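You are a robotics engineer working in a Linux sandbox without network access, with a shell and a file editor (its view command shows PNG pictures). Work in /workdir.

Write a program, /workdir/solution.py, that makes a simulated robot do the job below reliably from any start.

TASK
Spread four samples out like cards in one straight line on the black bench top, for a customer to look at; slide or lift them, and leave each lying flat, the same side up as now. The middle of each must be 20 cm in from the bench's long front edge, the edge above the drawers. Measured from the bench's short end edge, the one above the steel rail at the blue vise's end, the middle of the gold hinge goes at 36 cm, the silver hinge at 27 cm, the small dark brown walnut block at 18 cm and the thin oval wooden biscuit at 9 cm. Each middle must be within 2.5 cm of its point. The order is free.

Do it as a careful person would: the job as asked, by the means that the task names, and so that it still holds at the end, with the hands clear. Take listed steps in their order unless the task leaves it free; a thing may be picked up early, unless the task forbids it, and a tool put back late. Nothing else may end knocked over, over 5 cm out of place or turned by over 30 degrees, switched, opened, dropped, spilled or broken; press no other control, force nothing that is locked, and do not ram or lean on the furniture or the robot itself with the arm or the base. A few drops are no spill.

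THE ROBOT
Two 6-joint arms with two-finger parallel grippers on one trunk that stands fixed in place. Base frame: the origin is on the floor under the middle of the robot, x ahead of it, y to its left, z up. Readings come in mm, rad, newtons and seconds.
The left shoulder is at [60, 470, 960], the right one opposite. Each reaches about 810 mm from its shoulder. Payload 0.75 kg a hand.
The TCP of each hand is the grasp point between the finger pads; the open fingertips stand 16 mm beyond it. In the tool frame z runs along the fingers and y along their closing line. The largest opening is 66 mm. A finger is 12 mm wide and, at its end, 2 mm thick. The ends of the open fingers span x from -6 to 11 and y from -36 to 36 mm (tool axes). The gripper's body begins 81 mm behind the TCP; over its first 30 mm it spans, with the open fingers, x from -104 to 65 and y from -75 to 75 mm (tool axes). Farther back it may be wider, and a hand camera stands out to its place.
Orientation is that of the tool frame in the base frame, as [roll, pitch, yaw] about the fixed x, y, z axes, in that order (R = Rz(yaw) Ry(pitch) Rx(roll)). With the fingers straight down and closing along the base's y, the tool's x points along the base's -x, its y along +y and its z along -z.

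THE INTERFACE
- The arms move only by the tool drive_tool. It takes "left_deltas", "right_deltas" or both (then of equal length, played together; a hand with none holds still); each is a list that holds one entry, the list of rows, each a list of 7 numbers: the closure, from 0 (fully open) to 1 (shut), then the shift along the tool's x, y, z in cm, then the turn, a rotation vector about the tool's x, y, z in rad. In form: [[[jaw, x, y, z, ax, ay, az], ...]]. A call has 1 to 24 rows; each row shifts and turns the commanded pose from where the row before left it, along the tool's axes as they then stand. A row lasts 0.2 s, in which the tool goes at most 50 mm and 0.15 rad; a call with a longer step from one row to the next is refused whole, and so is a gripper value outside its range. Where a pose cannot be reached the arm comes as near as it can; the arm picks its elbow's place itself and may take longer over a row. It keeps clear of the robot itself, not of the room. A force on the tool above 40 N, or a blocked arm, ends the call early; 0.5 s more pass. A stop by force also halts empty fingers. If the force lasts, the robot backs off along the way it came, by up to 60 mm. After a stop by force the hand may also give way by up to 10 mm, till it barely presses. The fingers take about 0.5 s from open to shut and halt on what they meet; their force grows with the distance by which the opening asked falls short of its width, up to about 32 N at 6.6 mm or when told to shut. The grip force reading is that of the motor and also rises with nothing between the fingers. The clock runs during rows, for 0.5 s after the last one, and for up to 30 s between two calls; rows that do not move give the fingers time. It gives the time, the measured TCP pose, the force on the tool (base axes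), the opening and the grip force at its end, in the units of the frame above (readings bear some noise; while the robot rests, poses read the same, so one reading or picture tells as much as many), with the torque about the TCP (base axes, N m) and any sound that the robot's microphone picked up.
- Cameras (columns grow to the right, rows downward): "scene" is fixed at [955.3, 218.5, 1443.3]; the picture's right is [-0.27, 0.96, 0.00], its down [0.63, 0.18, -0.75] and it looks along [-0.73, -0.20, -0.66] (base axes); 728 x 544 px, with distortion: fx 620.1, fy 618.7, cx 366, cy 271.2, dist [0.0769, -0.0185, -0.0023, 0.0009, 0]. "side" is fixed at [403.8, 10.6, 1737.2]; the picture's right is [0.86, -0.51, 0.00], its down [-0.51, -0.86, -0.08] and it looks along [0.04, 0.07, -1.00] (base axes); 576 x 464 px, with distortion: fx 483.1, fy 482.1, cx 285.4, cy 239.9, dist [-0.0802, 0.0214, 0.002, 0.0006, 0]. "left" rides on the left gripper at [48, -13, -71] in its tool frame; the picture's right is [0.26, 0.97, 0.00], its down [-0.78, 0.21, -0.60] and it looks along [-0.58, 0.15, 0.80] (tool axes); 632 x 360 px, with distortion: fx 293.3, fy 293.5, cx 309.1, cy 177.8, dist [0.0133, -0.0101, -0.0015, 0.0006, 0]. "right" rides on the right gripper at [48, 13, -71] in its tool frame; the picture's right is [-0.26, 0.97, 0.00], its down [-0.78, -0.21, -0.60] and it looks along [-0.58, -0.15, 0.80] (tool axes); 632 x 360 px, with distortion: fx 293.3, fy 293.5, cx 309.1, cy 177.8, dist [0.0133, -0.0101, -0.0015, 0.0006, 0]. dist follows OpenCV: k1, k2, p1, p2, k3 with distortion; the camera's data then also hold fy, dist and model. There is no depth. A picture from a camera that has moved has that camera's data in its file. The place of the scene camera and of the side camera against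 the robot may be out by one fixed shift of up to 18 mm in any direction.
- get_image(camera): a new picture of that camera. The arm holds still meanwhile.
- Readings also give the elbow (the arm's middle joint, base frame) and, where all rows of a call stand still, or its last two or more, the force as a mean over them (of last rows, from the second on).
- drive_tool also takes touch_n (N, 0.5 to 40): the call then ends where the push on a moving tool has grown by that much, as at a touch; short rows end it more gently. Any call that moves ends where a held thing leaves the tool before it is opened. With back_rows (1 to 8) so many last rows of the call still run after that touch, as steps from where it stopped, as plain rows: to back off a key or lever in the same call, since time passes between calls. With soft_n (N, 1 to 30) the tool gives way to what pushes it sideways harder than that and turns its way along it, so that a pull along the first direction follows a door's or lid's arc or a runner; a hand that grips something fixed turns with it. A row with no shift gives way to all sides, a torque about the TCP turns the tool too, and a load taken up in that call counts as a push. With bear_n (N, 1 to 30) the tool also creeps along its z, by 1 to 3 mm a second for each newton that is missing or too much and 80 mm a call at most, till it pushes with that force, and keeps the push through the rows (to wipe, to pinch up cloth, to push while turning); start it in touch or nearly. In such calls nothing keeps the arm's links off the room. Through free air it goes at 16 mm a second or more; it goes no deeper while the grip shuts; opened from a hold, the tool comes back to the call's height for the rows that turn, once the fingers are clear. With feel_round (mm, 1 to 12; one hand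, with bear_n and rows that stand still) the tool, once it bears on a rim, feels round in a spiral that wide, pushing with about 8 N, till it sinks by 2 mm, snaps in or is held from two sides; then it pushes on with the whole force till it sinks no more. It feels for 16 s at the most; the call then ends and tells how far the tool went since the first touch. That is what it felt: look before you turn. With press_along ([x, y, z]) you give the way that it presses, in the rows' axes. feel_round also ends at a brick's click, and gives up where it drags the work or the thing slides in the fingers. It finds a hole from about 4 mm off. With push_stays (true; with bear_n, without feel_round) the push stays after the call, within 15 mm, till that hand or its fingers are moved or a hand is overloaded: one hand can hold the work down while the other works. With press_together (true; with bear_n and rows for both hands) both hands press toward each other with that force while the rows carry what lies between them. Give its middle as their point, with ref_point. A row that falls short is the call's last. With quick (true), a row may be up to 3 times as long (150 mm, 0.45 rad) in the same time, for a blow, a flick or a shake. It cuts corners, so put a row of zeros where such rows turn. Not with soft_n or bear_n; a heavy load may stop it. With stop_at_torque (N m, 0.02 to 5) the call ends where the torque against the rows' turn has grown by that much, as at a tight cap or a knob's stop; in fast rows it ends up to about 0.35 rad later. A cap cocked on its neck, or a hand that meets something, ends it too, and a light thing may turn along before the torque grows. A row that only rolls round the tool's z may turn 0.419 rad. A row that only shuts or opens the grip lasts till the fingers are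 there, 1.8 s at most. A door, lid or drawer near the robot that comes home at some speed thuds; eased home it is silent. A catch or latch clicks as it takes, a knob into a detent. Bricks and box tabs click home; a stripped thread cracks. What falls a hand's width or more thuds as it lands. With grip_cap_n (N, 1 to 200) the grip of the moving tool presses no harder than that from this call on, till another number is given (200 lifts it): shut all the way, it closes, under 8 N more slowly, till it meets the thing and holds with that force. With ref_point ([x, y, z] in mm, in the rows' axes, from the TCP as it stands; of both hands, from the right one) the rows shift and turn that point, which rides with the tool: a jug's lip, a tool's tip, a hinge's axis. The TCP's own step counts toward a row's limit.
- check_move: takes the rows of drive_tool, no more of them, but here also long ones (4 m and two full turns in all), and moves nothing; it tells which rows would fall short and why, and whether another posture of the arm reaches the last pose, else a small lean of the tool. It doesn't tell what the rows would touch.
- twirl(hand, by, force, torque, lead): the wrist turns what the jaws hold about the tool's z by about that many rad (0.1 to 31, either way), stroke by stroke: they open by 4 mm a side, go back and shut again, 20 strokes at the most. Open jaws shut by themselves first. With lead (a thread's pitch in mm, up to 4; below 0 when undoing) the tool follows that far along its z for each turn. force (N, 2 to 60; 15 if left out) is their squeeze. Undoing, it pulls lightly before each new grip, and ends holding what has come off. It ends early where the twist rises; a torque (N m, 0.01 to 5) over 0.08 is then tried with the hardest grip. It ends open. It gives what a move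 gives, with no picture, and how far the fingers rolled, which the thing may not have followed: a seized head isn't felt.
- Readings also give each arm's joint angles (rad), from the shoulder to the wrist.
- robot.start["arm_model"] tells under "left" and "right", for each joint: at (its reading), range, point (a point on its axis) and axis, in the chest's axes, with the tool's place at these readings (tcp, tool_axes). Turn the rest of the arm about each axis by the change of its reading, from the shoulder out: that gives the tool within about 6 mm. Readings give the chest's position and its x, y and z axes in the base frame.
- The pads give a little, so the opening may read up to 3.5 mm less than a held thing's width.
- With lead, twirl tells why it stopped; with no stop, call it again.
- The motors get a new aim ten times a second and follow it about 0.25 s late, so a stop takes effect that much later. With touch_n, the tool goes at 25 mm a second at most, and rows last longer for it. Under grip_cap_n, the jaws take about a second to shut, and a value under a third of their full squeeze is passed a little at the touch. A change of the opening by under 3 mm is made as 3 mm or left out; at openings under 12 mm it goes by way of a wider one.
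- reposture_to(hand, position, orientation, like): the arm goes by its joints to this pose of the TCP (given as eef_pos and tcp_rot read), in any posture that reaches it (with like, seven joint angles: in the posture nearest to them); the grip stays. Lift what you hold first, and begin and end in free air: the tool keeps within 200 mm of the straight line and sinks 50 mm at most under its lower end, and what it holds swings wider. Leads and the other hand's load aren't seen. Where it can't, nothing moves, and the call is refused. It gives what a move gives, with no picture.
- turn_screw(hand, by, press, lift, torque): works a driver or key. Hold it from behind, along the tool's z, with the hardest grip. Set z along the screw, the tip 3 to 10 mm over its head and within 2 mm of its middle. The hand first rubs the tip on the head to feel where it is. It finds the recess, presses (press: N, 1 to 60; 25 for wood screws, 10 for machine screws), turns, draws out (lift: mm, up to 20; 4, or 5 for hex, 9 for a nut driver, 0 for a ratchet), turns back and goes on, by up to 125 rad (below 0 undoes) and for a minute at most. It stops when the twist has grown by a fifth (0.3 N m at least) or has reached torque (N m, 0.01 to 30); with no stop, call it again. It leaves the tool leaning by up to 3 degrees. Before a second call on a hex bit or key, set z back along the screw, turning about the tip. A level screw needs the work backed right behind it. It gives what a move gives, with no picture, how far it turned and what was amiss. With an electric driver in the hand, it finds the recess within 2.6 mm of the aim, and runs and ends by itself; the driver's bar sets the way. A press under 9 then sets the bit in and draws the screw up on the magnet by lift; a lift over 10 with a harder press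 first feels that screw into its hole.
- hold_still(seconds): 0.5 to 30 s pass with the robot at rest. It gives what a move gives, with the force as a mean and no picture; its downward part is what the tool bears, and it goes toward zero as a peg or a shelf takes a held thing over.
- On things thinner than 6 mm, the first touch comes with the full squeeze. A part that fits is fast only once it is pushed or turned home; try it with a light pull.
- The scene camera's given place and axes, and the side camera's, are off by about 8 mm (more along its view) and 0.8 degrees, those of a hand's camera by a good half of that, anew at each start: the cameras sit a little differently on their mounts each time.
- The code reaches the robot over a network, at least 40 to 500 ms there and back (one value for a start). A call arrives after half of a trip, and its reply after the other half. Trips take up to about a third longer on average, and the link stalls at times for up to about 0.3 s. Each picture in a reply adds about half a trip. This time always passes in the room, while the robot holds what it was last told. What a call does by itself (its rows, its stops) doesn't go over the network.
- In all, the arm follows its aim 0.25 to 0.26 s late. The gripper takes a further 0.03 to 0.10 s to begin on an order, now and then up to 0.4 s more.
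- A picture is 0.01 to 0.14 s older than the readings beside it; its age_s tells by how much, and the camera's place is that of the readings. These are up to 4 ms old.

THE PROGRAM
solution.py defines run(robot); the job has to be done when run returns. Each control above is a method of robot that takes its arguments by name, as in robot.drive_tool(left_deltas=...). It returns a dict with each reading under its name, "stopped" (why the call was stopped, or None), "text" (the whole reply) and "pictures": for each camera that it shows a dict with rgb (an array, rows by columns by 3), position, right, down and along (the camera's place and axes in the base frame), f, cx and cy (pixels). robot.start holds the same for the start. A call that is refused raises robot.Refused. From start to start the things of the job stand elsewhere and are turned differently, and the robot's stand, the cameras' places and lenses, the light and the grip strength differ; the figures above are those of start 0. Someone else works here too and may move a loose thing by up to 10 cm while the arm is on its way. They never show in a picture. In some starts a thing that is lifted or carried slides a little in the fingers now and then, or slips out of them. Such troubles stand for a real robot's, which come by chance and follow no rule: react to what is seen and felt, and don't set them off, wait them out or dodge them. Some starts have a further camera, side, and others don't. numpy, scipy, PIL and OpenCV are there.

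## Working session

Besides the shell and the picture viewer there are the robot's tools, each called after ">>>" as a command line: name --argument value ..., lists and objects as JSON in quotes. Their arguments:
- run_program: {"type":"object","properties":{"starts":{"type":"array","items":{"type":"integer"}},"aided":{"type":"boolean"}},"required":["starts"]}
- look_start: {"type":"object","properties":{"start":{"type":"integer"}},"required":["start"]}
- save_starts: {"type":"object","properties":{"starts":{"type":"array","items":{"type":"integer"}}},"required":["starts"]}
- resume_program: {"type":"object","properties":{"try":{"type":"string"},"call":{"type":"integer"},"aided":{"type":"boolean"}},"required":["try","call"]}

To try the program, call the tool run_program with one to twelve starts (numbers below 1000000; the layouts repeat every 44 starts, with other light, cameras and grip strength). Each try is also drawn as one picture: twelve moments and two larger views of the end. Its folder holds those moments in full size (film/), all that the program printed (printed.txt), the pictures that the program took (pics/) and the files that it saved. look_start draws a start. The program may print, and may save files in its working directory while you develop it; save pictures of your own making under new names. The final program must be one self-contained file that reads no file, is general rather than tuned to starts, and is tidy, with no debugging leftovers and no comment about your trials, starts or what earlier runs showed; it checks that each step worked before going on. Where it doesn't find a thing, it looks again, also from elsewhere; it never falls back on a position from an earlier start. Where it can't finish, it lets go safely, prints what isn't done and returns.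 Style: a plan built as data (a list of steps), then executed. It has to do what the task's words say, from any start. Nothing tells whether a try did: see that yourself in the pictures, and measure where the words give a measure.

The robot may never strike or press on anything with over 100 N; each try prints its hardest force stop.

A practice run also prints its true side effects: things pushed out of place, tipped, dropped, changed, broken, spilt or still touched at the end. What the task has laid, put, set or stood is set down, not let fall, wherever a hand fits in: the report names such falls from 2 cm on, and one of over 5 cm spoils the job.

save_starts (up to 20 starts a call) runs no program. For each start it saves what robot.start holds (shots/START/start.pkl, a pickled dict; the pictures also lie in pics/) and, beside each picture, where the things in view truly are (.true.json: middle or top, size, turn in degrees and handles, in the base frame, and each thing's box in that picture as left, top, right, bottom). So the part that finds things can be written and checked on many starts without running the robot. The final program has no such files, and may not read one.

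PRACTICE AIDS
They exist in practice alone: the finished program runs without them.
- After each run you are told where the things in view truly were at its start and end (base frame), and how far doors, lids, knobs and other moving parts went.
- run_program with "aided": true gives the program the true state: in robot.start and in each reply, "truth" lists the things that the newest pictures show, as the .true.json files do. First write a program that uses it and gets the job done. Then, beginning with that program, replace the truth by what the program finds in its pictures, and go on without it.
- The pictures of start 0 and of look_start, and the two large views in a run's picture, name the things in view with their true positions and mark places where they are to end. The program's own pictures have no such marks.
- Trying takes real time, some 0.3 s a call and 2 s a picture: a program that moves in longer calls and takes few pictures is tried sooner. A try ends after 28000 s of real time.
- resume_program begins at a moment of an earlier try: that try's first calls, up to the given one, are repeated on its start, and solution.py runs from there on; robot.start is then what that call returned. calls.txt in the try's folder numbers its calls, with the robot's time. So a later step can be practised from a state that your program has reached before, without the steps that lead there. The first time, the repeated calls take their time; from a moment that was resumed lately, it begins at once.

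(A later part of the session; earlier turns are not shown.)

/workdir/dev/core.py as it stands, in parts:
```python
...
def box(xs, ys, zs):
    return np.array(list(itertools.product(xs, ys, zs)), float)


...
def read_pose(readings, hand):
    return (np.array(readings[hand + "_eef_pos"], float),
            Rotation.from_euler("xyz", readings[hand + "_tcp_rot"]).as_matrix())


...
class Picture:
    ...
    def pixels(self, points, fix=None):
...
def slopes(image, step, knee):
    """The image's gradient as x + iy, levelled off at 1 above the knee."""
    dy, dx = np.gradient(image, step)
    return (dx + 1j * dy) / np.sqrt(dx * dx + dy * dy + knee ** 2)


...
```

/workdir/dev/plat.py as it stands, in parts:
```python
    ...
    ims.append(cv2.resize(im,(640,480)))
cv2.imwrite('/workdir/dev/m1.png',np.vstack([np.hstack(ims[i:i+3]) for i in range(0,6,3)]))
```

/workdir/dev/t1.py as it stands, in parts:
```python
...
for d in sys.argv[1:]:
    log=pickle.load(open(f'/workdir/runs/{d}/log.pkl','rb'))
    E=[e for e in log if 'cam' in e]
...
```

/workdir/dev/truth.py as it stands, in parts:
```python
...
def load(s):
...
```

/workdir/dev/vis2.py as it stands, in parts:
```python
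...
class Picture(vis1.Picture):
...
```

```bash
cd /workdir; sed -n '9,150p' runs/008_start0/trace.txt | sed 's/ gap 6[56].[0-9] gf [-0-9.]*//'
```

```text
view gold hinge left hd -28 ln 36 turn 0 path [[360.0, 200.0]]
  #15 t22 l d(113,159,-86) tip(312.2,16.5,96.9) hd -27.1 ln 35.4 lvl -1.2 F 7
confirm gold hinge
 SEEN[leriscsi] g(343,119,45)e(-0,-0) s(179,150,135)e(-2,-0) b(60,34,135)e(-1,-0) w(168,62,45)e(-4,-0)
touch_down gold hinge
  #20 t26 l d(20,85,-57) tip(340.7,97.5,34.2) hd -27.6 ln 35.3 lvl 0.2 F 16 gap 0.0 gf 25.2 | T(343.1,119.3,3,-45)
  #21 t27 l d(2,4,-14) tip(341.0,104.6,20.2) hd -28.2 ln 35.7 lvl -0.1 F 16 gap 0.0 gf 24.8 | T(343.1,119.3,3,-45)
  #22 t28 l d(2,-3,-0) tip(344.0,106.5,22.0) hd -27.9 ln 36.5 lvl 0.2 F 7 gap 0.0 gf 25.4 | T(343.1,119.3,3,-45)
  #23 t29 l d(-1,-4,-2) tip(342.6,102.7,16.4) hd -28.1 ln 36.0 lvl 0.0 F 10 gap 0.0 gf 24.5 | T(343.1,119.3,3,-45)
  #24 t30 l d(0,-1,4) tip(343.1,101.5,15.5) hd -27.9 ln 35.8 lvl -0.3 F 12 gap 0.0 gf 24.6 | T(343.1,119.3,3,-45)
  #25 t30 l d(-0,0,4) tip(344.0,99.9,14.5) hd -27.9 ln 35.4 lvl 0.0 F 7 gap 0.0 gf 24.5 | T(343.1,119.3,3,-45)
  #26 t31 l d(-1,2,-9) tip(345.0,101.3,15.4) hd -27.6 ln 35.8 lvl 0.0 F 2 gap 0.0 gf 24.2 | T(343.1,119.3,3,-45)
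  #27 t33 l d(0,0,0) B tip(345.7,105.0,6.3) hd -27.6 ln 36.8 lvl 0.0 F 8 gap 0.0 gf 25.1 | T(343.1,119.3,3,-45)
drag gold hinge
  #28 t36 l d(17,80,0) B tip(362.8,185.1,3.5) hd -27.5 ln 38.1 lvl 0.1 F 22 gap 0.0 gf 25.1 | T(360.3,198.5,3,-46)
withdraw gold hinge
  #29 t37 l d(0,0,35) tip(361.1,179.1,6.9) hd -27.4 ln 34.8 lvl 0.1 F 14 gap 0.0 gf 24.7 | T(359.3,197.8,3,-45)
  #30 t38 l d(0,0,32) tip(360.8,179.2,26.9) hd -27.4 ln 33.7 lvl 0.3 F 10 gap 0.0 gf 24.5 | T(359.3,197.8,3,-45)
  #31 t39 l d(0,0,12) tip(360.9,178.9,39.1) hd -27.4 ln 33.7 lvl 0.3 F 8 gap 0.0 gf 24.8 | T(359.3,197.8,3,-45)
  #32 t40 l d(-31,-80,48) tip(331.4,106.8,103.0) hd -28.2 ln 36.9 lvl -0.0 F 19 | T(359.3,197.8,3,-45)
check gold hinge
 SEEN[leriscsi] g(358,197,45)e(-1,-1) s(179,150,135)e(-2,-0) b(60,34,135)e(-1,-0) w(170,62,45)e(-1,-0)
view silver hinge left hd -42 ln 36 turn 0 path [[270.0, 200.0]]
  #37 t44 l d(-148,-81,-12) tip(173.2,45.1,97.9) hd -41.5 ln 37.0 lvl 0.3 F 17
confirm silver hinge
 SEEN[leriscsi] g(358,197,45)e(-1,-1) s(179,150,135)e(-2,-0) b(59,33,135)e(-2,-2) w(168,62,45)e(-4,-0)
touch_down silver hinge
  #42 t48 l d(-12,105,-60) tip(159.7,146.6,46.0) hd -41.8 ln 37.1 lvl -0.3 F 18 gap 0.0 gf 23.1 | T(180.4,150.5,3,45)
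  #43 t49 l d(2,3,-26) tip(160.8,150.4,19.7) hd -41.7 ln 35.9 lvl 0.2 F 17 gap 0.0 gf 22.8 | T(180.4,150.5,3,45)
  #44 t50 l d(1,-0,-14) tip(160.5,153.5,10.4) hd -41.8 ln 36.1 lvl 0.1 F 6 gap 0.0 gf 22.7 | T(180.4,150.5,3,45)
  #45 t52 l d(0,0,0) B tip(160.5,158.1,3.5) hd -41.8 ln 37.3 lvl -0.0 F 11 gap 0.0 gf 23.5 | T(180.4,151.9,3,45)
drag silver hinge
  #46 t54 l d(92,46,0) B tip(247.4,204.6,2.5) hd -42.0 ln 37.9 lvl -0.0 F 22 gap 0.0 gf 23.5 | T(265.9,198.1,3,46)
  #47 t55 l d(5,-0,-0) B tip(251.7,204.3,2.4) hd -41.9 ln 37.9 lvl -0.1 F 20 gap 0.0 gf 23.5 | T(269.5,198.8,3,46)
withdraw silver hinge
  #48 t56 l d(-0,0,37) tip(255.5,196.0,2.6) hd -41.9 ln 34.5 lvl -0.3 F 8 gap 0.0 gf 23.1 | T(273.0,190.8,3,45)
  #49 t58 l d(-0,0,36) tip(256.6,196.0,30.3) hd -41.9 ln 33.6 lvl -0.3 F 10 gap 0.0 gf 22.8 | T(273.0,190.8,3,45)
  #50 t58 l d(-0,0,12) tip(256.6,196.4,42.3) hd -41.9 ln 33.6 lvl -0.3 F 9 gap 0.0 gf 23.4 | T(273.0,190.8,3,45)
  #51 t60 l d(7,-102,45) tip(265.3,103.0,103.7) hd -41.6 ln 36.8 lvl 0.2 F 19 | T(273.0,190.8,3,45)
check silver hinge
 SEEN[leriscsi] g(358,197,45)e(-1,-1) s(272,190,135)e(-1,-1) b(60,34,135)e(-1,-0) w(169,64,45)e(-2,1)
SETBACK check the silver hinge does not lie as expected (11 mm off)
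view biscuit left hd 315 ln 36 turn 0 path [[90.0, 200.0]]
  #56 t65 l d(-199,-179,-13) tip(61.9,-67.8,100.7) hd -44.6 ln 37.7 lvl 0.5 F 15
confirm biscuit
 SEEN[leriscsi] g(358,197,45)e(-1,-1) s(272,190,135)e(-1,-1) b(60,34,135)e(-1,-0) w(169,64,45)e(-2,1)
touch_down biscuit
  #61 t68 l d(-5,103,-58) tip(60.8,25.3,44.3) hd -45.2 ln 36.2 lvl 0.3 F 13 gap 41.8 gf 0.0 | T(60.9,34.6,2,-45)
  #62 t69 l d(-1,9,-22) tip(59.5,34.4,22.8) hd -45.4 ln 35.5 lvl -0.2 F 13 gap 41.8 gf 0.0 | T(60.9,34.6,2,-45)
  #63 t70 l d(1,-0,-19) tip(58.3,40.4,9.3) hd -45.2 ln 36.4 lvl -0.4 F 7 gap 41.8 gf 0.0 | T(60.9,34.6,2,-45)
  #64 t72 l d(0,0,0) B tip(58.3,41.2,0.0) hd -45.1 ln 37.2 lvl -0.8 F 16 gap 41.8 gf 0.0 | T(60.9,34.6,2,-45)
grip biscuit
  #65 t75 l d(0,0,0) tip(63.2,42.9,0.1) hd -44.8 ln 37.3 lvl -0.4 F 10 gap 21.6 gf 19.1 | T(73.7,34.6,2,-36)
carry biscuit
  #66 t76 l d(-0,-0,12) tip(62.6,39.5,-0.0) hd -45.5 ln 36.3 lvl -0.2 F 4 gap 21.6 gf 18.8 | T(72.2,30.3,2,-37)
  #67 t77 l d(-0,-0,12) tip(62.6,34.4,-0.1) hd -45.1 ln 34.8 lvl -0.0 F 8 gap 21.4 gf 18.9 | T(71.5,25.4,2,-37)
  #68 t78 l d(-0,-0,12) tip(63.2,33.4,9.6) hd -45.1 ln 34.4 lvl 0.1 F 10 gap 21.4 gf 19.0 | T(71.5,23.9,12,-37)
  #69 t80 l d(5,29,3) tip(63.3,63.8,27.5) hd -45.2 ln 37.2 lvl -0.5 F 15 gap 21.4 gf 18.5 | T(72.2,54.4,29,-37)
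  #70 t81 l d(9,28,-16) tip(71.5,92.7,13.0) hd -45.1 ln 36.5 lvl -0.1 F 16 gap 21.4 gf 18.9 | T(80.7,84.1,15,-37)
  #71 t82 l d(5,28,-1) tip(76.7,121.5,12.5) hd -44.9 ln 36.0 lvl 0.1 F 18 gap 21.4 gf 19.2 | T(85.0,112.3,14,-37)
  #72 t83 l d(4,29,-0) tip(81.4,149.8,10.5) hd -45.0 ln 35.9 lvl 0.0 F 20 gap 21.4 gf 18.5 | T(89.2,140.6,13,-37)
  #73 t84 l d(4,30,2) tip(85.8,179.3,11.7) hd -45.0 ln 35.7 lvl 0.0 F 21 gap 21.4 gf 18.9 | T(94.2,169.6,14,-38)
  #74 t86 l d(4,29,0) tip(90.4,208.5,12.9) hd -45.2 ln 36.1 lvl 0.1 F 25 gap 21.4 gf 19.0 | T(97.7,198.6,15,-38)
set_down biscuit
  #75 t87 l d(-0,-0,-9) tip(90.0,209.3,3.5) hd -45.0 ln 35.7 lvl 0.1 F 20 gap 21.4 gf 18.4 | T(97.7,200.0,6,-38)
  #76 t88 l d(0,0,0) B tip(89.8,214.6,0.1) hd -45.2 ln 37.3 lvl -0.1 F 11 gap 21.4 gf 18.8 | T(97.0,205.0,2,-38)
  #77 t90 l d(0,0,0) tip(86.7,214.0,0.5) hd -45.4 ln 37.1 lvl -0.3 F 10 gap 41.6 gf 0.1 | T(97.0,205.0,2,-38)
withdraw biscuit
  #78 t92 l d(0,0,38) tip(90.8,208.8,5.1) hd -45.1 ln 34.1 lvl 0.1 F 10 gap 41.6 gf 0.0 | T(97.0,205.0,2,-38)
  #79 t93 l d(0,0,34) tip(90.9,209.3,32.9) hd -44.9 ln 33.7 lvl 0.1 F 9 gap 41.6 gf 0.0 | T(97.0,205.0,2,-38)
  #80 t94 l d(0,0,12) tip(90.9,209.4,44.0) hd -45.0 ln 33.7 lvl 0.2 F 9 gap 41.6 gf 0.1 | T(97.0,205.0,2,-38)
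  #81 t95 l d(-1,-115,43) tip(91.3,100.9,105.8) hd -44.7 ln 36.9 lvl -0.1 F 18 | T(97.0,205.0,2,-38)
check biscuit
 SEEN[leriscsi] g(358,197,45)e(-1,-1) s(272,190,135)e(-1,-1) b(97,204,140)e(-0,-1) w(169,61,45)e(-2,-2)
view walnut block left hd 233 ln 36 turn 75 path [[180.0, 200.0]]
  #86 t100 l d(154,85,-14) tip(268.2,43.3,102.2) hd -127.0 ln 39.9 lvl -0.3 F 23
confirm walnut block
 SEEN[leriscsi] g(358,197,45)e(-1,-1) s(272,190,135)e(-1,-1) b(97,204,140)e(-0,-1) w(168,62,45)e(-4,-0)
touch_down walnut block
  #91 t104 l d(-96,24,-65) tip(170.8,66.0,60.0) hd -127.2 ln 35.7 lvl 1.0 F 8 gap 50.0 gf 0.0 | T(171.2,62.8,8,-45)
  #92 t105 l d(-3,-4,-26) tip(168.1,62.0,32.6) hd -127.0 ln 35.5 lvl -0.4 F 8 gap 50.0 gf 0.0 | T(171.2,62.8,8,-45)
  #93 t106 l d(-1,0,-29) tip(167.5,62.2,3.1) hd -127.0 ln 35.5 lvl -0.4 F 7 gap 50.0 gf 0.0 | T(171.2,62.8,8,-45)
  #94 t108 l d(0,0,0) B tip(167.5,62.6,1.9) hd -127.1 ln 35.7 lvl -0.1 F 13 gap 49.4 gf 0.1 | T(171.2,62.8,8,-45)
grip walnut block
  #95 t111 l d(0,0,0) tip(167.4,64.4,1.7) hd -126.8 ln 35.9 lvl 0.2 F 8 gap 29.2 gf 15.8 | T(172.6,72.7,8,-37)
carry walnut block
  #96 t112 l d(-0,0,12) tip(166.8,62.2,2.1) hd -126.6 ln 35.9 lvl -0.5 F 2 gap 29.2 gf 15.4 | T(171.9,70.6,8,-37)
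  #97 t113 l d(-0,0,12) tip(166.1,56.6,3.5) hd -126.8 ln 36.0 lvl -2.4 F 10 gap 29.2 gf 15.2 | T(170.5,65.0,10,-37)
  #98 t114 l d(-0,0,12) tip(166.2,57.1,12.2) hd -126.8 ln 36.0 lvl -2.8 F 9 gap 29.2 gf 16.1 | T(171.2,65.7,19,-37)
  #99 t115 l d(5,21,3) tip(170.0,81.5,16.3) hd -115.1 ln 35.8 lvl -0.4 F 23 gap 29.2 gf 15.8 | T(175.5,89.7,22,-25)
  #100 t116 l d(4,22,-2) tip(169.6,104.1,14.1) hd -102.2 ln 35.9 lvl -1.1 F 17 gap 29.2 gf 15.5 | T(175.5,112.3,19,-12)
  #101 t117 l d(7,23,0) tip(171.3,128.0,13.1) hd -88.9 ln 35.7 lvl -0.9 F 12 gap 29.2 gf 14.6 | T(178.3,135.0,8,1)
  #102 t119 l d(6,23,1) tip(176.9,151.9,21.8) hd -77.0 ln 36.1 lvl 0.2 F 2 gap 29.0 gf 18.9 | T(184.7,158.3,15,13)
  #103 t120 l d(3,24,-8) tip(178.1,176.6,22.7) hd -64.5 ln 36.0 lvl -0.5 F 21 gap 29.0 gf 18.8 | T(185.4,181.6,15,26)
  #104 t121 l d(4,23,-9) tip(179.2,203.1,18.1) hd -51.9 ln 36.0 lvl -0.3 F 24 gap 29.0 gf 18.8 | T(187.5,207.8,9,39)
  #105 t122 l d(1,-3,-4) tip(179.5,204.3,17.5) hd -51.5 ln 36.4 lvl -0.0 F 17 gap 29.2 gf 18.8 | T(188.2,208.5,8,39)
  #106 t123 l d(0,-4,-3) tip(179.4,204.0,17.0) hd -52.3 ln 37.0 lvl 0.1 F 26 gap 29.2 gf 18.9 | T(188.2,208.5,8,38)
  #107 t124 l d(1,-3,-3) tip(179.6,201.8,16.5) hd -52.0 ln 36.6 lvl 0.1 F 10 gap 29.2 gf 19.1 | T(188.2,205.7,8,38)
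set_down walnut block
  #108 t125 l d(-0,-0,-11) tip(179.7,201.7,16.3) hd -52.0 ln 36.7 lvl 0.1 F 23 gap 29.2 gf 18.8 | T(188.2,205.7,8,38)
  #109 t127 l d(0,0,0) B tip(179.6,201.2,16.4) hd -52.0 ln 36.6 lvl 0.1 F 7 gap 29.2 gf 19.1 | T(188.2,205.7,8,38)
SETBACK set_down the walnut block did not come down on the top
  #110 t129 l d(0,0,0) B tip(179.7,201.1,16.4) hd -52.0 ln 36.6 lvl 0.1 F 11 gap 29.2 gf 19.0 | T(188.2,205.7,8,38)
  #111 t131 l d(0,0,0) tip(179.7,201.1,16.4) hd -52.0 ln 36.6 lvl 0.1 F 4 gap 49.1 gf 0.1 | T(188.2,205.7,8,38)
  #112 t132 l d(0,0,58) tip(179.2,187.4,30.5) hd -52.1 ln 35.0 lvl 0.0 F 9 gap 49.1 gf 0.0 | T(188.2,205.7,8,38)
  #113 t134 l d(0,0,44) tip(179.2,186.7,73.6) hd -52.3 ln 35.0 lvl 0.1 F 9 gap 49.1 gf 0.0 | T(188.2,205.7,8,38)
view silver hinge left hd -35 ln 36 turn 0 path [[270.0, 200.0]]
  #114 t136 l d(53,-111,15) tip(251.4,90.0,97.2) hd -34.9 ln 35.7 lvl -1.4 F 19
confirm silver hinge
 SEEN[leriscsi] g(358,197,45)e(-1,-1) s(272,190,135)e(-1,-1) b(97,204,140)e(-0,-1) w(186,205,125)e(-2,-0)
SETBACK confirm the walnut block does not lie as expected (144 mm off)
view silver hinge left hd -35 ln 36 turn 0 path [[270.0, 200.0]]
  #119 t139 l d(1,-9,0) tip(254.5,86.8,90.3) hd -34.1 ln 36.1 lvl 0.2 F 18
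confirm silver hinge
 SEEN[leriscsi] g(358,197,45)e(-1,-1) s(272,190,135)e(-1,-1) b(97,204,140)e(-0,-1) w(186,205,125)e(-2,-0)
touch_down silver hinge
  #124 t143 l d(33,103,-52) tip(290.3,191.1,54.5) hd -34.9 ln 37.5 lvl -0.4 F 23 gap 31.3 gf 0.2 | T(273.0,190.8,3,45)
  #125 t144 l d(-1,-2,-34) tip(292.0,193.5,27.4) hd -34.1 ln 36.6 lvl -0.0 F 7 gap 0.0 gf 1.9 | T(273.0,190.8,3,45)
  #126 t145 l d(-3,-4,-7) tip(290.2,190.3,19.6) hd -34.4 ln 35.9 lvl 0.1 F 8 gap 0.0 gf 2.0 | T(273.0,190.8,3,45)
  #127 t146 l d(-1,-1,-14) tip(287.6,190.0,5.8) hd -34.6 ln 35.8 lvl -0.0 F 9 gap 0.0 gf 2.5 | T(273.0,190.8,3,45)
  #128 t148 l d(0,0,0) B tip(287.7,192.5,3.1) hd -34.7 ln 36.6 lvl -0.1 F 9 gap 0.0 gf 2.8 | T(273.7,192.9,3,45)
drag silver hinge
  #129 t149 l d(1,12,0) B tip(289.1,202.0,3.0) hd -34.6 ln 36.6 lvl -0.1 F 22 gap 0.0 gf 2.5 | T(274.4,202.1,3,45)
  #130 t150 l d(-0,3,0) B tip(289.5,205.7,3.0) hd -34.6 ln 36.8 lvl -0.1 F 22 gap 0.0 gf 2.4 | T(275.1,205.7,3,45)
withdraw silver hinge
  #131 t151 l d(0,0,36) tip(288.2,198.4,3.8) hd -34.6 ln 33.5 lvl 0.0 F 11 gap 0.0 gf 2.3 | T(273.7,200.3,3,46)
  #132 t152 l d(0,0,35) tip(287.6,197.0,32.8) hd -34.6 ln 33.0 lvl 0.0 F 10 gap 0.0 gf 1.7 | T(273.7,200.3,3,46)
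  #133 t153 l d(0,0,12) tip(287.6,196.6,45.0) hd -34.6 ln 33.0 lvl 0.0 F 10 gap 0.0 gf 2.0 | T(273.7,200.3,3,46)
  #134 t154 l d(-37,-101,41) tip(251.5,100.6,99.4) hd -34.8 ln 36.8 lvl 0.3 F 18 | T(273.7,200.3,3,46)
check silver hinge
 SEEN[leriscsi] g(358,197,45)e(-1,-1) s(274,200,135)e(-0,-1) b(97,204,140)e(-0,-1) w(186,205,130)e(-2,-0)
view biscuit left hd 320 ln 39 turn 0 path [[90.0, 200.0]]
  #139 t158 l d(-163,-21,-11) tip(88.4,88.8,97.5) hd -39.9 ln 40.3 lvl 0.2 F 7
confirm biscuit
 SEEN[leriscsi] g(358,197,45)e(-1,-1) s(274,200,135)e(-0,-1) b(97,204,140)e(-0,-1) w(186,205,130)e(-2,-0)
touch_down biscuit
  #144 t162 l d(5,115,-56) tip(93.9,202.1,53.9) hd -40.2 ln 39.5 lvl 0.1 F 22 gap 42.0 gf 0.1 | T(97.0,205.0,2,-38)
  #145 t163 l d(3,2,-32) tip(96.2,209.1,25.3) hd -39.9 ln 39.1 lvl -0.1 F 6 gap 42.0 gf 0.0 | T(97.0,205.0,2,-38)
  #146 t164 l d(1,-5,-3) tip(97.9,204.6,16.7) hd -39.9 ln 38.4 lvl 0.4 F 12 gap 42.0 gf 0.1 | T(97.0,205.0,2,-38)
  #147 t165 l d(-1,-1,5) tip(96.7,202.6,12.0) hd -40.2 ln 38.2 lvl 0.1 F 16 gap 42.0 gf 0.1 | T(97.0,205.0,2,-38)
  #148 t165 l d(0,1,10) tip(97.3,202.9,11.1) hd -39.9 ln 38.3 lvl -0.1 F 24 gap 42.0 gf 0.0 | T(97.0,205.0,2,-38)
  #149 t166 l d(-1,1,11) tip(98.5,202.0,19.4) hd -39.8 ln 38.5 lvl 0.1 F 14 gap 42.0 gf 0.0 | T(97.0,205.0,2,-38)
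```

```bash
cd /workdir; grep -n -A22 "^view biscuit" runs/008_start2/trace.txt | head -48 | sed 's/ gap 6[56].[0-9] gf [-0-9.]*//' | cut -d- -f2-; cat > dev/lp.py <<'E'
import sys,pickle,cv2,numpy as np
# lp.py cols scale run:step:cam:max ...
ims=[]; cols=int(sys.argv[1]); sc=float(sys.argv[2])
for spec in sys.argv[3:]:
    d,step,cam,sl=spec.split(':'); a,b=map(int,sl.split('-'))
    L=[e for e in pickle.load(open(f'/workdir/runs/{d}/log.pkl','rb'))['log'] if e['kind']=='pic' and step in e['step'] and cam in e['cam']][a:b]
    for e in L:
        im=cv2.resize(e['shot']['rgb'][:,:,::-1],(int(632*sc),int(360*sc)),interpolation=cv2.INTER_AREA)
        cv2.putText(im,f"{d[4:]} {e['step']} {e['cam']} t{e['readings']['time']:.0f}",(5,int(350*sc)),0,0.55,(0,255,255),1); ims.append(im)
while len(ims)%cols: ims.append(np.zeros_like(ims[0]))
cv2.imwrite('/workdir/dev/m1.png',np.vstack([np.hstack(ims[i:i+cols]) for i in range(0,len(ims),cols)]))
E
cat > dev/tips.py <<'E'
import sys,pickle,glob; sys.path.insert(0,'/workdir/dev')
from vis2 import *
rows=[]
for f in sorted(glob.glob('/workdir/runs/007_start*'))[:8]:
    log=pickle.load(open(f+'/log.pkl','rb')); row=[]
    for cam in ('left','right'):
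        E=[e for e in log if e.get('cam')==cam][:3]
        e=E[0]; p=Picture(cam,e['r']['pictures'][cam],e['readings']); r=e['readings']
        R=Rot.from_euler('xyz',r[cam+'_tcp_rot']).as_matrix(); t=np.array(r[cam+'_eef_pos'])
        im=np.max([x['r']['pictures'][cam]['rgb'] for x in E],0)[:,:,::-1]; im=(255*(im/255.)**.6).astype(np.uint8)
        for sg in (1,-1):
            px=p.pixels(np.array([[x,33*sg,16] for x in (-6,11)])@R.T+t); c=px.mean(0).astype(int)
            crop=cv2.resize(im[c[1]-60:c[1]+60,c[0]-60:c[0]+60],None,fx=2,fy=2,interpolation=cv2.INTER_CUBIC)
            for q in px: cv2.circle(crop,tuple(int(v) for v in (q-c+60)*2),2,(0,255,0),-1)
            row.append(crop)
    rows.append(np.hstack(row))
cv2.imwrite('/workdir/dev/m1.png',np.hstack([np.vstack(rows[:4]),np.vstack(rows[4:])]))
E
python dev/tips.py
```

```text
65:view biscuit right hd 315 ln 30 turn 15 path [[90.0, 200.0]]
  #70 t88 l d(45,-200,197) tip(295.7,-189.7,240.1) hd -48.9 ln 9.6 lvl -2.3 F 7
  #71 t92 r d(120,71,-106) tip(10.8,43.9,93.1) hd -44.2 ln 30.9 lvl 0.1 F 22
confirm biscuit
 SEEN[leriscsi] g(359,200,45)e(1,0) s(269,197,135)e(2,-1) b(13,130,135)e(3,1) w(113,47,45)e(-2,-1)
touch_down biscuit
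  #76 t96 r d(9,75,-57) tip(14.1,129.4,26.8) hd -45.6 ln 30.7 lvl -1.6 F 22 gap 42.2 gf 0.0 | T(9.8,129.5,2,-45)
  #77 t96 r d(-1,1,-5) tip(12.8,130.9,22.8) hd -44.7 ln 29.8 lvl -0.1 F 22 gap 42.2 gf 0.1 | T(9.8,129.5,2,-45)
  #78 t98 r d(0,-1,-19) tip(14.5,130.1,14.7) hd -44.6 ln 29.1 lvl 1.1 F 11 gap 42.2 gf 0.0 | T(9.8,129.5,2,-45)
  #79 t100 r d(0,0,0) B tip(15.8,129.9,6.8) hd -44.7 ln 28.9 lvl 2.1 F 7 gap 42.2 gf 0.2 | T(9.8,129.5,2,-45)
grip biscuit
  #80 t103 r d(0,0,0) tip(15.2,131.4,4.5) hd -44.6 ln 29.3 lvl 2.3 F 5 gap 0.0 gf 0.0 | T(9.8,129.5,2,-45)
SETBACK grip the fingers do not hold the biscuit
  #81 t105 r d(-0,0,70) tip(11.3,132.7,51.6) hd -44.8 ln 30.0 lvl -0.1 F 9 gap 0.0 gf 0.1 | T(9.8,129.5,2,-45)
  #82 t106 r d(-0,0,22) tip(12.0,132.2,74.7) hd -44.8 ln 30.0 lvl -0.2 F 10 gap 0.0 gf 0.1 | T(9.8,129.5,2,-45)
80:view biscuit right hd 315 ln 30 turn 15 path [[90.0, 200.0]]
  #83 t107 r d(1,-86,15) tip(12.9,49.8,108.6) hd -44.6 ln 29.6 lvl 1.7 F 24
confirm biscuit
 SEEN[leriscsi] g(359,200,45)e(1,0) s(269,197,135)e(2,-1) b(13,128,135)e(3,-2) w(113,47,45)e(-2,-1)
touch_down biscuit
  #88 t111 r d(-2,78,-68) tip(16.2,119.7,27.9) hd -45.5 ln 30.3 lvl -1.3 F 21 gap 42.2 gf 0.0 | T(9.8,129.5,2,-45)
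  #89 t112 r d(-3,8,-6) tip(12.0,128.5,20.5) hd -44.7 ln 30.2 lvl -0.2 F 22 gap 42.2 gf 0.1 | T(9.8,129.5,2,-45)
  #90 t114 r d(1,-1,-17) tip(13.2,128.8,13.1) hd -44.7 ln 29.8 lvl 1.0 F 12 gap 42.2 gf 0.1 | T(9.8,129.5,2,-45)
  #91 t116 r d(0,0,0) B tip(15.3,128.4,6.4) hd -44.7 ln 29.4 lvl 2.0 F 7 gap 42.2 gf 0.0 | T(9.8,129.5,2,-45)
grip biscuit
  #92 t119 r d(0,0,0) tip(14.4,128.8,2.4) hd -44.7 ln 29.5 lvl 1.8 F 5 gap 0.7 gf 0.0 | T(9.8,129.5,2,-45)
SETBACK grip the fingers do not hold the biscuit
  #93 t121 r d(-0,0,72) tip(10.3,131.3,53.8) hd -44.8 ln 30.3 lvl -0.3 F 9 gap 0.7 gf 0.0 | T(9.8,129.5,2,-45)
  #94 t122 r d(-0,0,20) tip(10.0,131.0,74.5) hd -44.9 ln 30.3 lvl -0.6 F 8 gap 0.7 gf 0.1 | T(9.8,129.5,2,-45)
94:view biscuit right hd 315 ln 30 turn 15 path [[90.0, 200.0]]
  #95 t123 r d(3,-87,16) tip(14.9,45.6,109.7) hd -44.8 ln 29.6 lvl 1.9 F 24
confirm biscuit
 SEEN[leriscsi] g(359,200,45)e(1,0) s(269,197,135)e(2,-1) b(13,128,135)e(3,-2) w(113,47,45)e(-2,-1)
touch_down biscuit
  #100 t128 r d(-3,82,-69) tip(13.2,122.9,25.2) hd -45.3 ln 30.2 lvl -1.6 F 23 gap 42.2 gf 0.0 | T(9.8,129.5,2,-45)
  #101 t128 r d(-1,5,-3) tip(12.9,127.8,22.6) hd -44.8 ln 30.2 lvl -0.2 F 23 gap 42.2 gf 0.0 | T(9.8,129.5,2,-45)
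  #102 t130 r d(0,-0,-19) tip(14.7,127.6,14.9) hd -44.8 ln 29.8 lvl 1.3 F 11 gap 42.2 gf 0.1 | T(9.8,129.5,2,-45)
  #103 t132 r d(0,0,0) B tip(15.6,127.6,5.7) hd -44.9 ln 29.5 lvl 2.1 F 7 gap 42.2 gf 0.1 | T(9.8,129.5,2,-45)
grip biscuit
  #104 t135 r d(0,0,0) tip(15.1,128.1,2.7) hd -44.7 ln 29.6 lvl 2.1 F 6 gap 0.0 gf 3.1 | T(9.8,129.5,2,-45)
SETBACK grip the fingers do not hold the biscuit
  #105 t137 r d(-0,0,71) tip(10.6,129.8,53.6) hd -44.7 ln 30.4 lvl -0.1 F 8 gap 0.0 gf 2.7 | T(9.8,129.5,2,-45)
  #106 t138 r d(-0,0,20) tip(11.1,129.8,74.1) hd -44.8 ln 30.4 lvl -0.1 F 9 gap 0.0 gf 3.5 | T(9.8,129.5,2,-45)
108:view biscuit right hd 315 ln 30 turn 15 path [[90.0, 200.0]]
  #107 t139 r d(2,-86,16) tip(14.1,45.9,109.3) hd -44.8 ln 29.5 lvl 2.0 F 24
confirm biscuit
 SEEN[leriscsi] g(359,200,45)e(1,0) s(269,197,135)e(2,-1) b(13,128,135)e(3,-2) w(113,47,45)e(-2,-1)
touch_down biscuit
```

View /workdir/dev/m1.png

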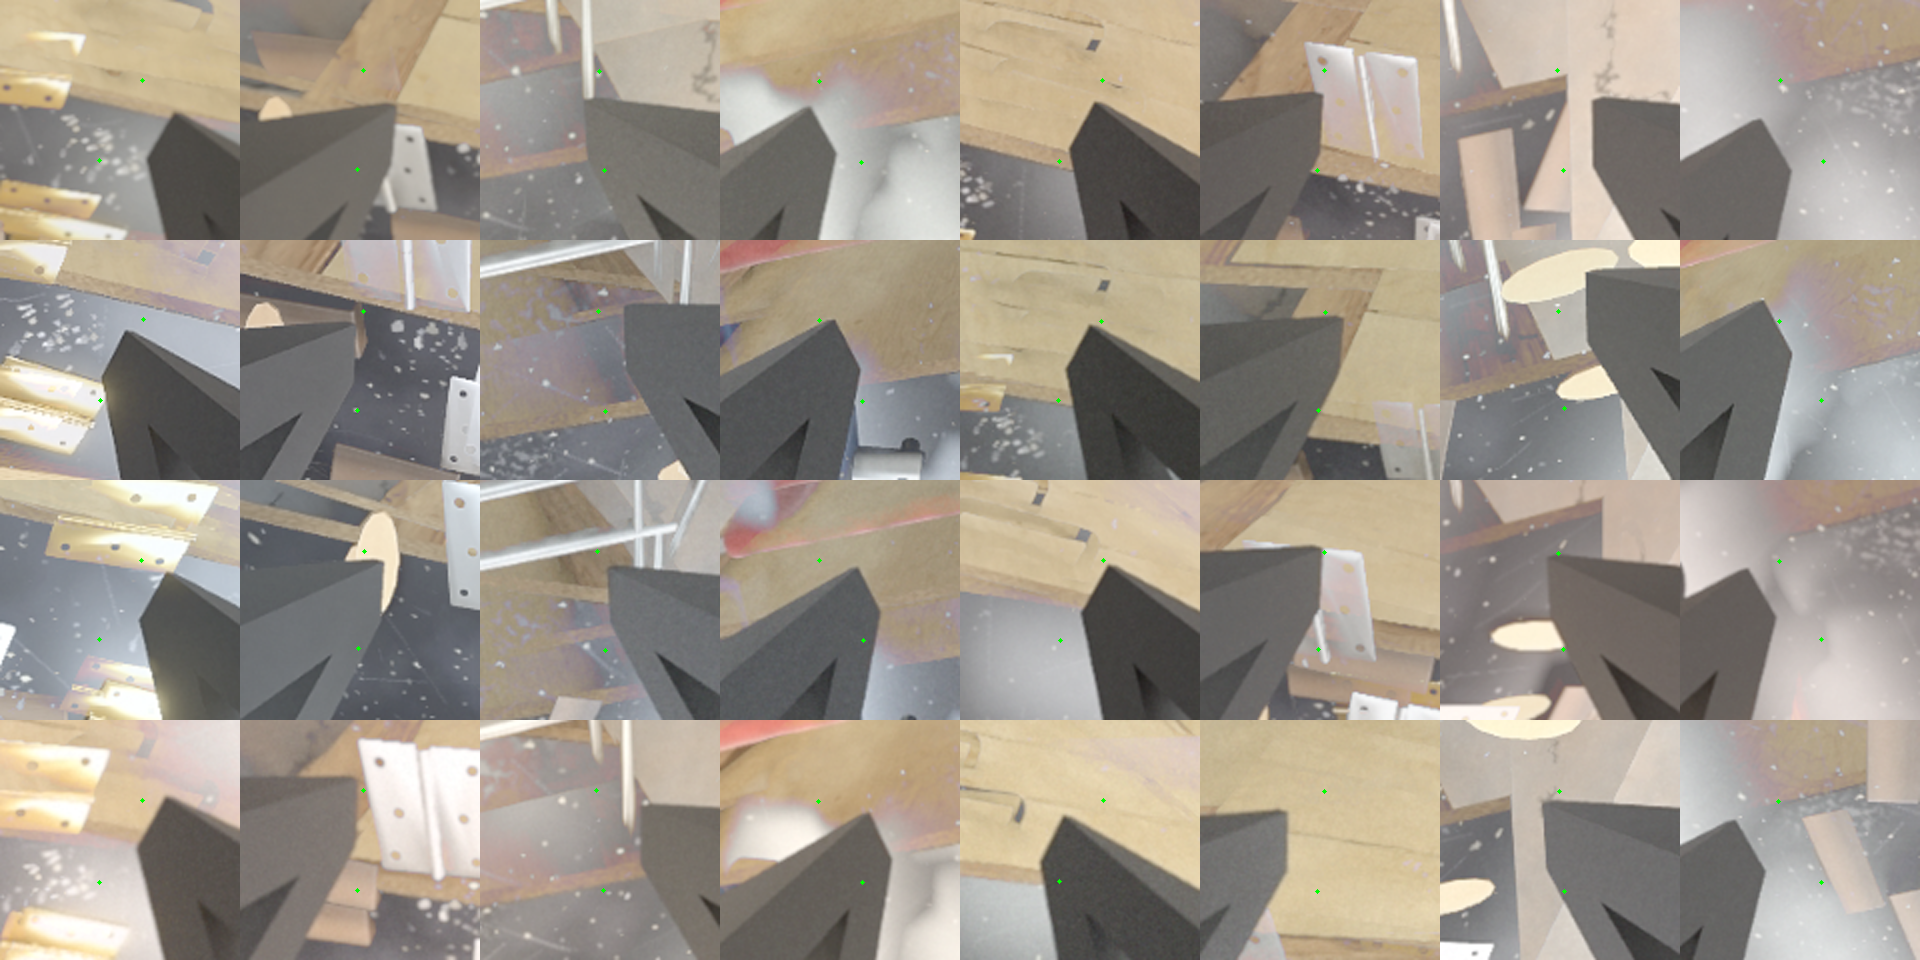

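```bash
cd /workdir; cat > dev/fitf.py <<'E'
import sys,pickle,glob; sys.path.insert(0,'/workdir/dev')
from core import *
from scipy.optimize import minimize
D=[]
for f in sorted(glob.glob('/workdir/runs/007_start*')):
    log=pickle.load(open(f+'/log.pkl','rb'))
    for cam in ('left','right'):
        E=[e for e in log if e.get('cam')==cam][:3]; e=E[0]
        p=Picture(cam,e['r']['pictures'][cam],e['readings'],np.zeros(6))
        im=np.max([x['r']['pictures'][cam]['rgb'].mean(2) for x in E],0)
        g=slopes(np.log(cv2.GaussianBlur(im,(0,0),1.5)+10),1,0.05)
        D.append((f[19:]+cam[0],p,*read_pose(e['readings'],cam),g,im))
def model(m):
    s1,s2,s3,ya=m; L=18
    c=np.array([[-6-s1*L,33,16-L],[-6,33,16],[6,ya,16],[6+s2*L,ya+s3*L,16-L]])
    return np.vstack([np.linspace(a,b,10,endpoint=False) for a,b in zip(c,c[1:])]+[c[-1]])
def score(d,line,shifts):
    _,p,tcp,axes,g,_=d; tot=0
    for side in (1,-1):
        px=p.pixels((line*[1,side,1]-shifts[:,None])@axes.T+tcp).astype(np.float32)
        t=np.diff(px@[1,1j],axis=1); t/=np.abs(t); mid=(px[:,1:]+px[:,:-1])/2
        v=cv2.remap(np.dstack([g.real,g.imag]).astype(np.float32),mid,None,cv2.INTER_LINEAR)@[1,1j]
        tot=tot+side*(v/t).imag.mean(1)/2
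    return tot
def best(d,line,sg,start=None):
    s=np.zeros(3) if start is None else start
    for r in ([np.arange(-15,16,1.5)] if start is None else [])+[np.arange(-1.5,1.6,.5)]:
        c=s+box(r,r,r); v=sg*score(d,line,c); s=c[v.argmax()]
    return s,v.max()
m=np.array([.2,.2,.3,33.5])
for sg in (1,-1): print(sg,np.mean([best(d,model(m),sg)[1] for d in D[:6]]))
sg=max((1,-1),key=lambda sg:np.mean([best(d,model(m),sg)[1] for d in D[:6]]))
for it in range(3):
    S=[best(d,model(m),sg)[0] for d in D]
    r=minimize(lambda m:-np.mean([best(d,model(m),sg,s)[1] for d,s in zip(D[::2]+D[1::6],S[::2]+S[1::6])]),m,method='Nelder-Mead',options=dict(maxfev=60,initial_simplex=m+np.vstack([np.zeros(4),np.diag([.1,.1,.1,1])]))); m=r.x; print(m,r.fun)
S=[best(d,model(m),sg) for d in D]
for d,(s,v) in zip(D,S): print(d[0],s,round(v,2),end=' | ')
print('\n',np.mean([s for s,v in S],0),np.std([s for s,v in S],0))
E
time python dev/fitf.py
```

```text
1 0.3233908399652313
-1 0.6902673659412252
[ 0.11995776  0.20750193  0.38186787 32.51340161] -0.7860415415890067
[ 0.11383223  0.2032975   0.39673126 32.15618566] -0.7914879169023896
[ 0.11383223  0.2032975   0.39673126 32.15618566] -0.7914879169023896
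tart0l [-4.  -5.   4.5] 0.77 | tart0r [-3.   3.   2.5] 0.74 | tart12l [-4.   2.5  3. ] 0.65 | tart12r [-6.5 -3.5  3. ] 0.83 | tart17l [  0.5 -11.5 -11. ] 0.6 | tart17r [-1.  -2.5 -4.5] 0.86 | tart19l [-9.5  0.   6.5] 0.9 | tart19r [-1.5 -6.5  0. ] 0.89 | tart2l [-3.   0.5  2.5] 0.78 | tart2r [-6.5 -1.  14. ] 0.94 | tart23l [-3. -1. -5.] 0.82 | tart23r [-13.   -2.5   7.5] 0.92 | tart3l [-7.   0.5  3. ] 0.86 | tart3r [-8.5  3.   6.5] 0.81 | tart35l [-2.  5.  2.] 0.94 | tart35r [-8.5  4.   9. ] 0.93 | tart39l [-12.5   3.5   1. ] 0.73 | tart39r [-11.5  -0.5  15.5] 0.88 | tart5l [ 0.5  0.  -7.5] 0.67 | tart5r [ 0.  -0.5  4. ] 0.86 | tart7l [-5.  2.  2.] 0.93 | tart7r [-7.   0.5  8. ] 0.77 | tart9l [-5.   0.5 -1.5] 0.7 | tart9r [ 2. -1.  3.] 0.89 | 
 [-4.95833333 -0.4375      2.83333333] [4.11024296 3.56870804 5.94360067]
real	0m14.560s
user	0m13.571s
sys	0m1.438s
```

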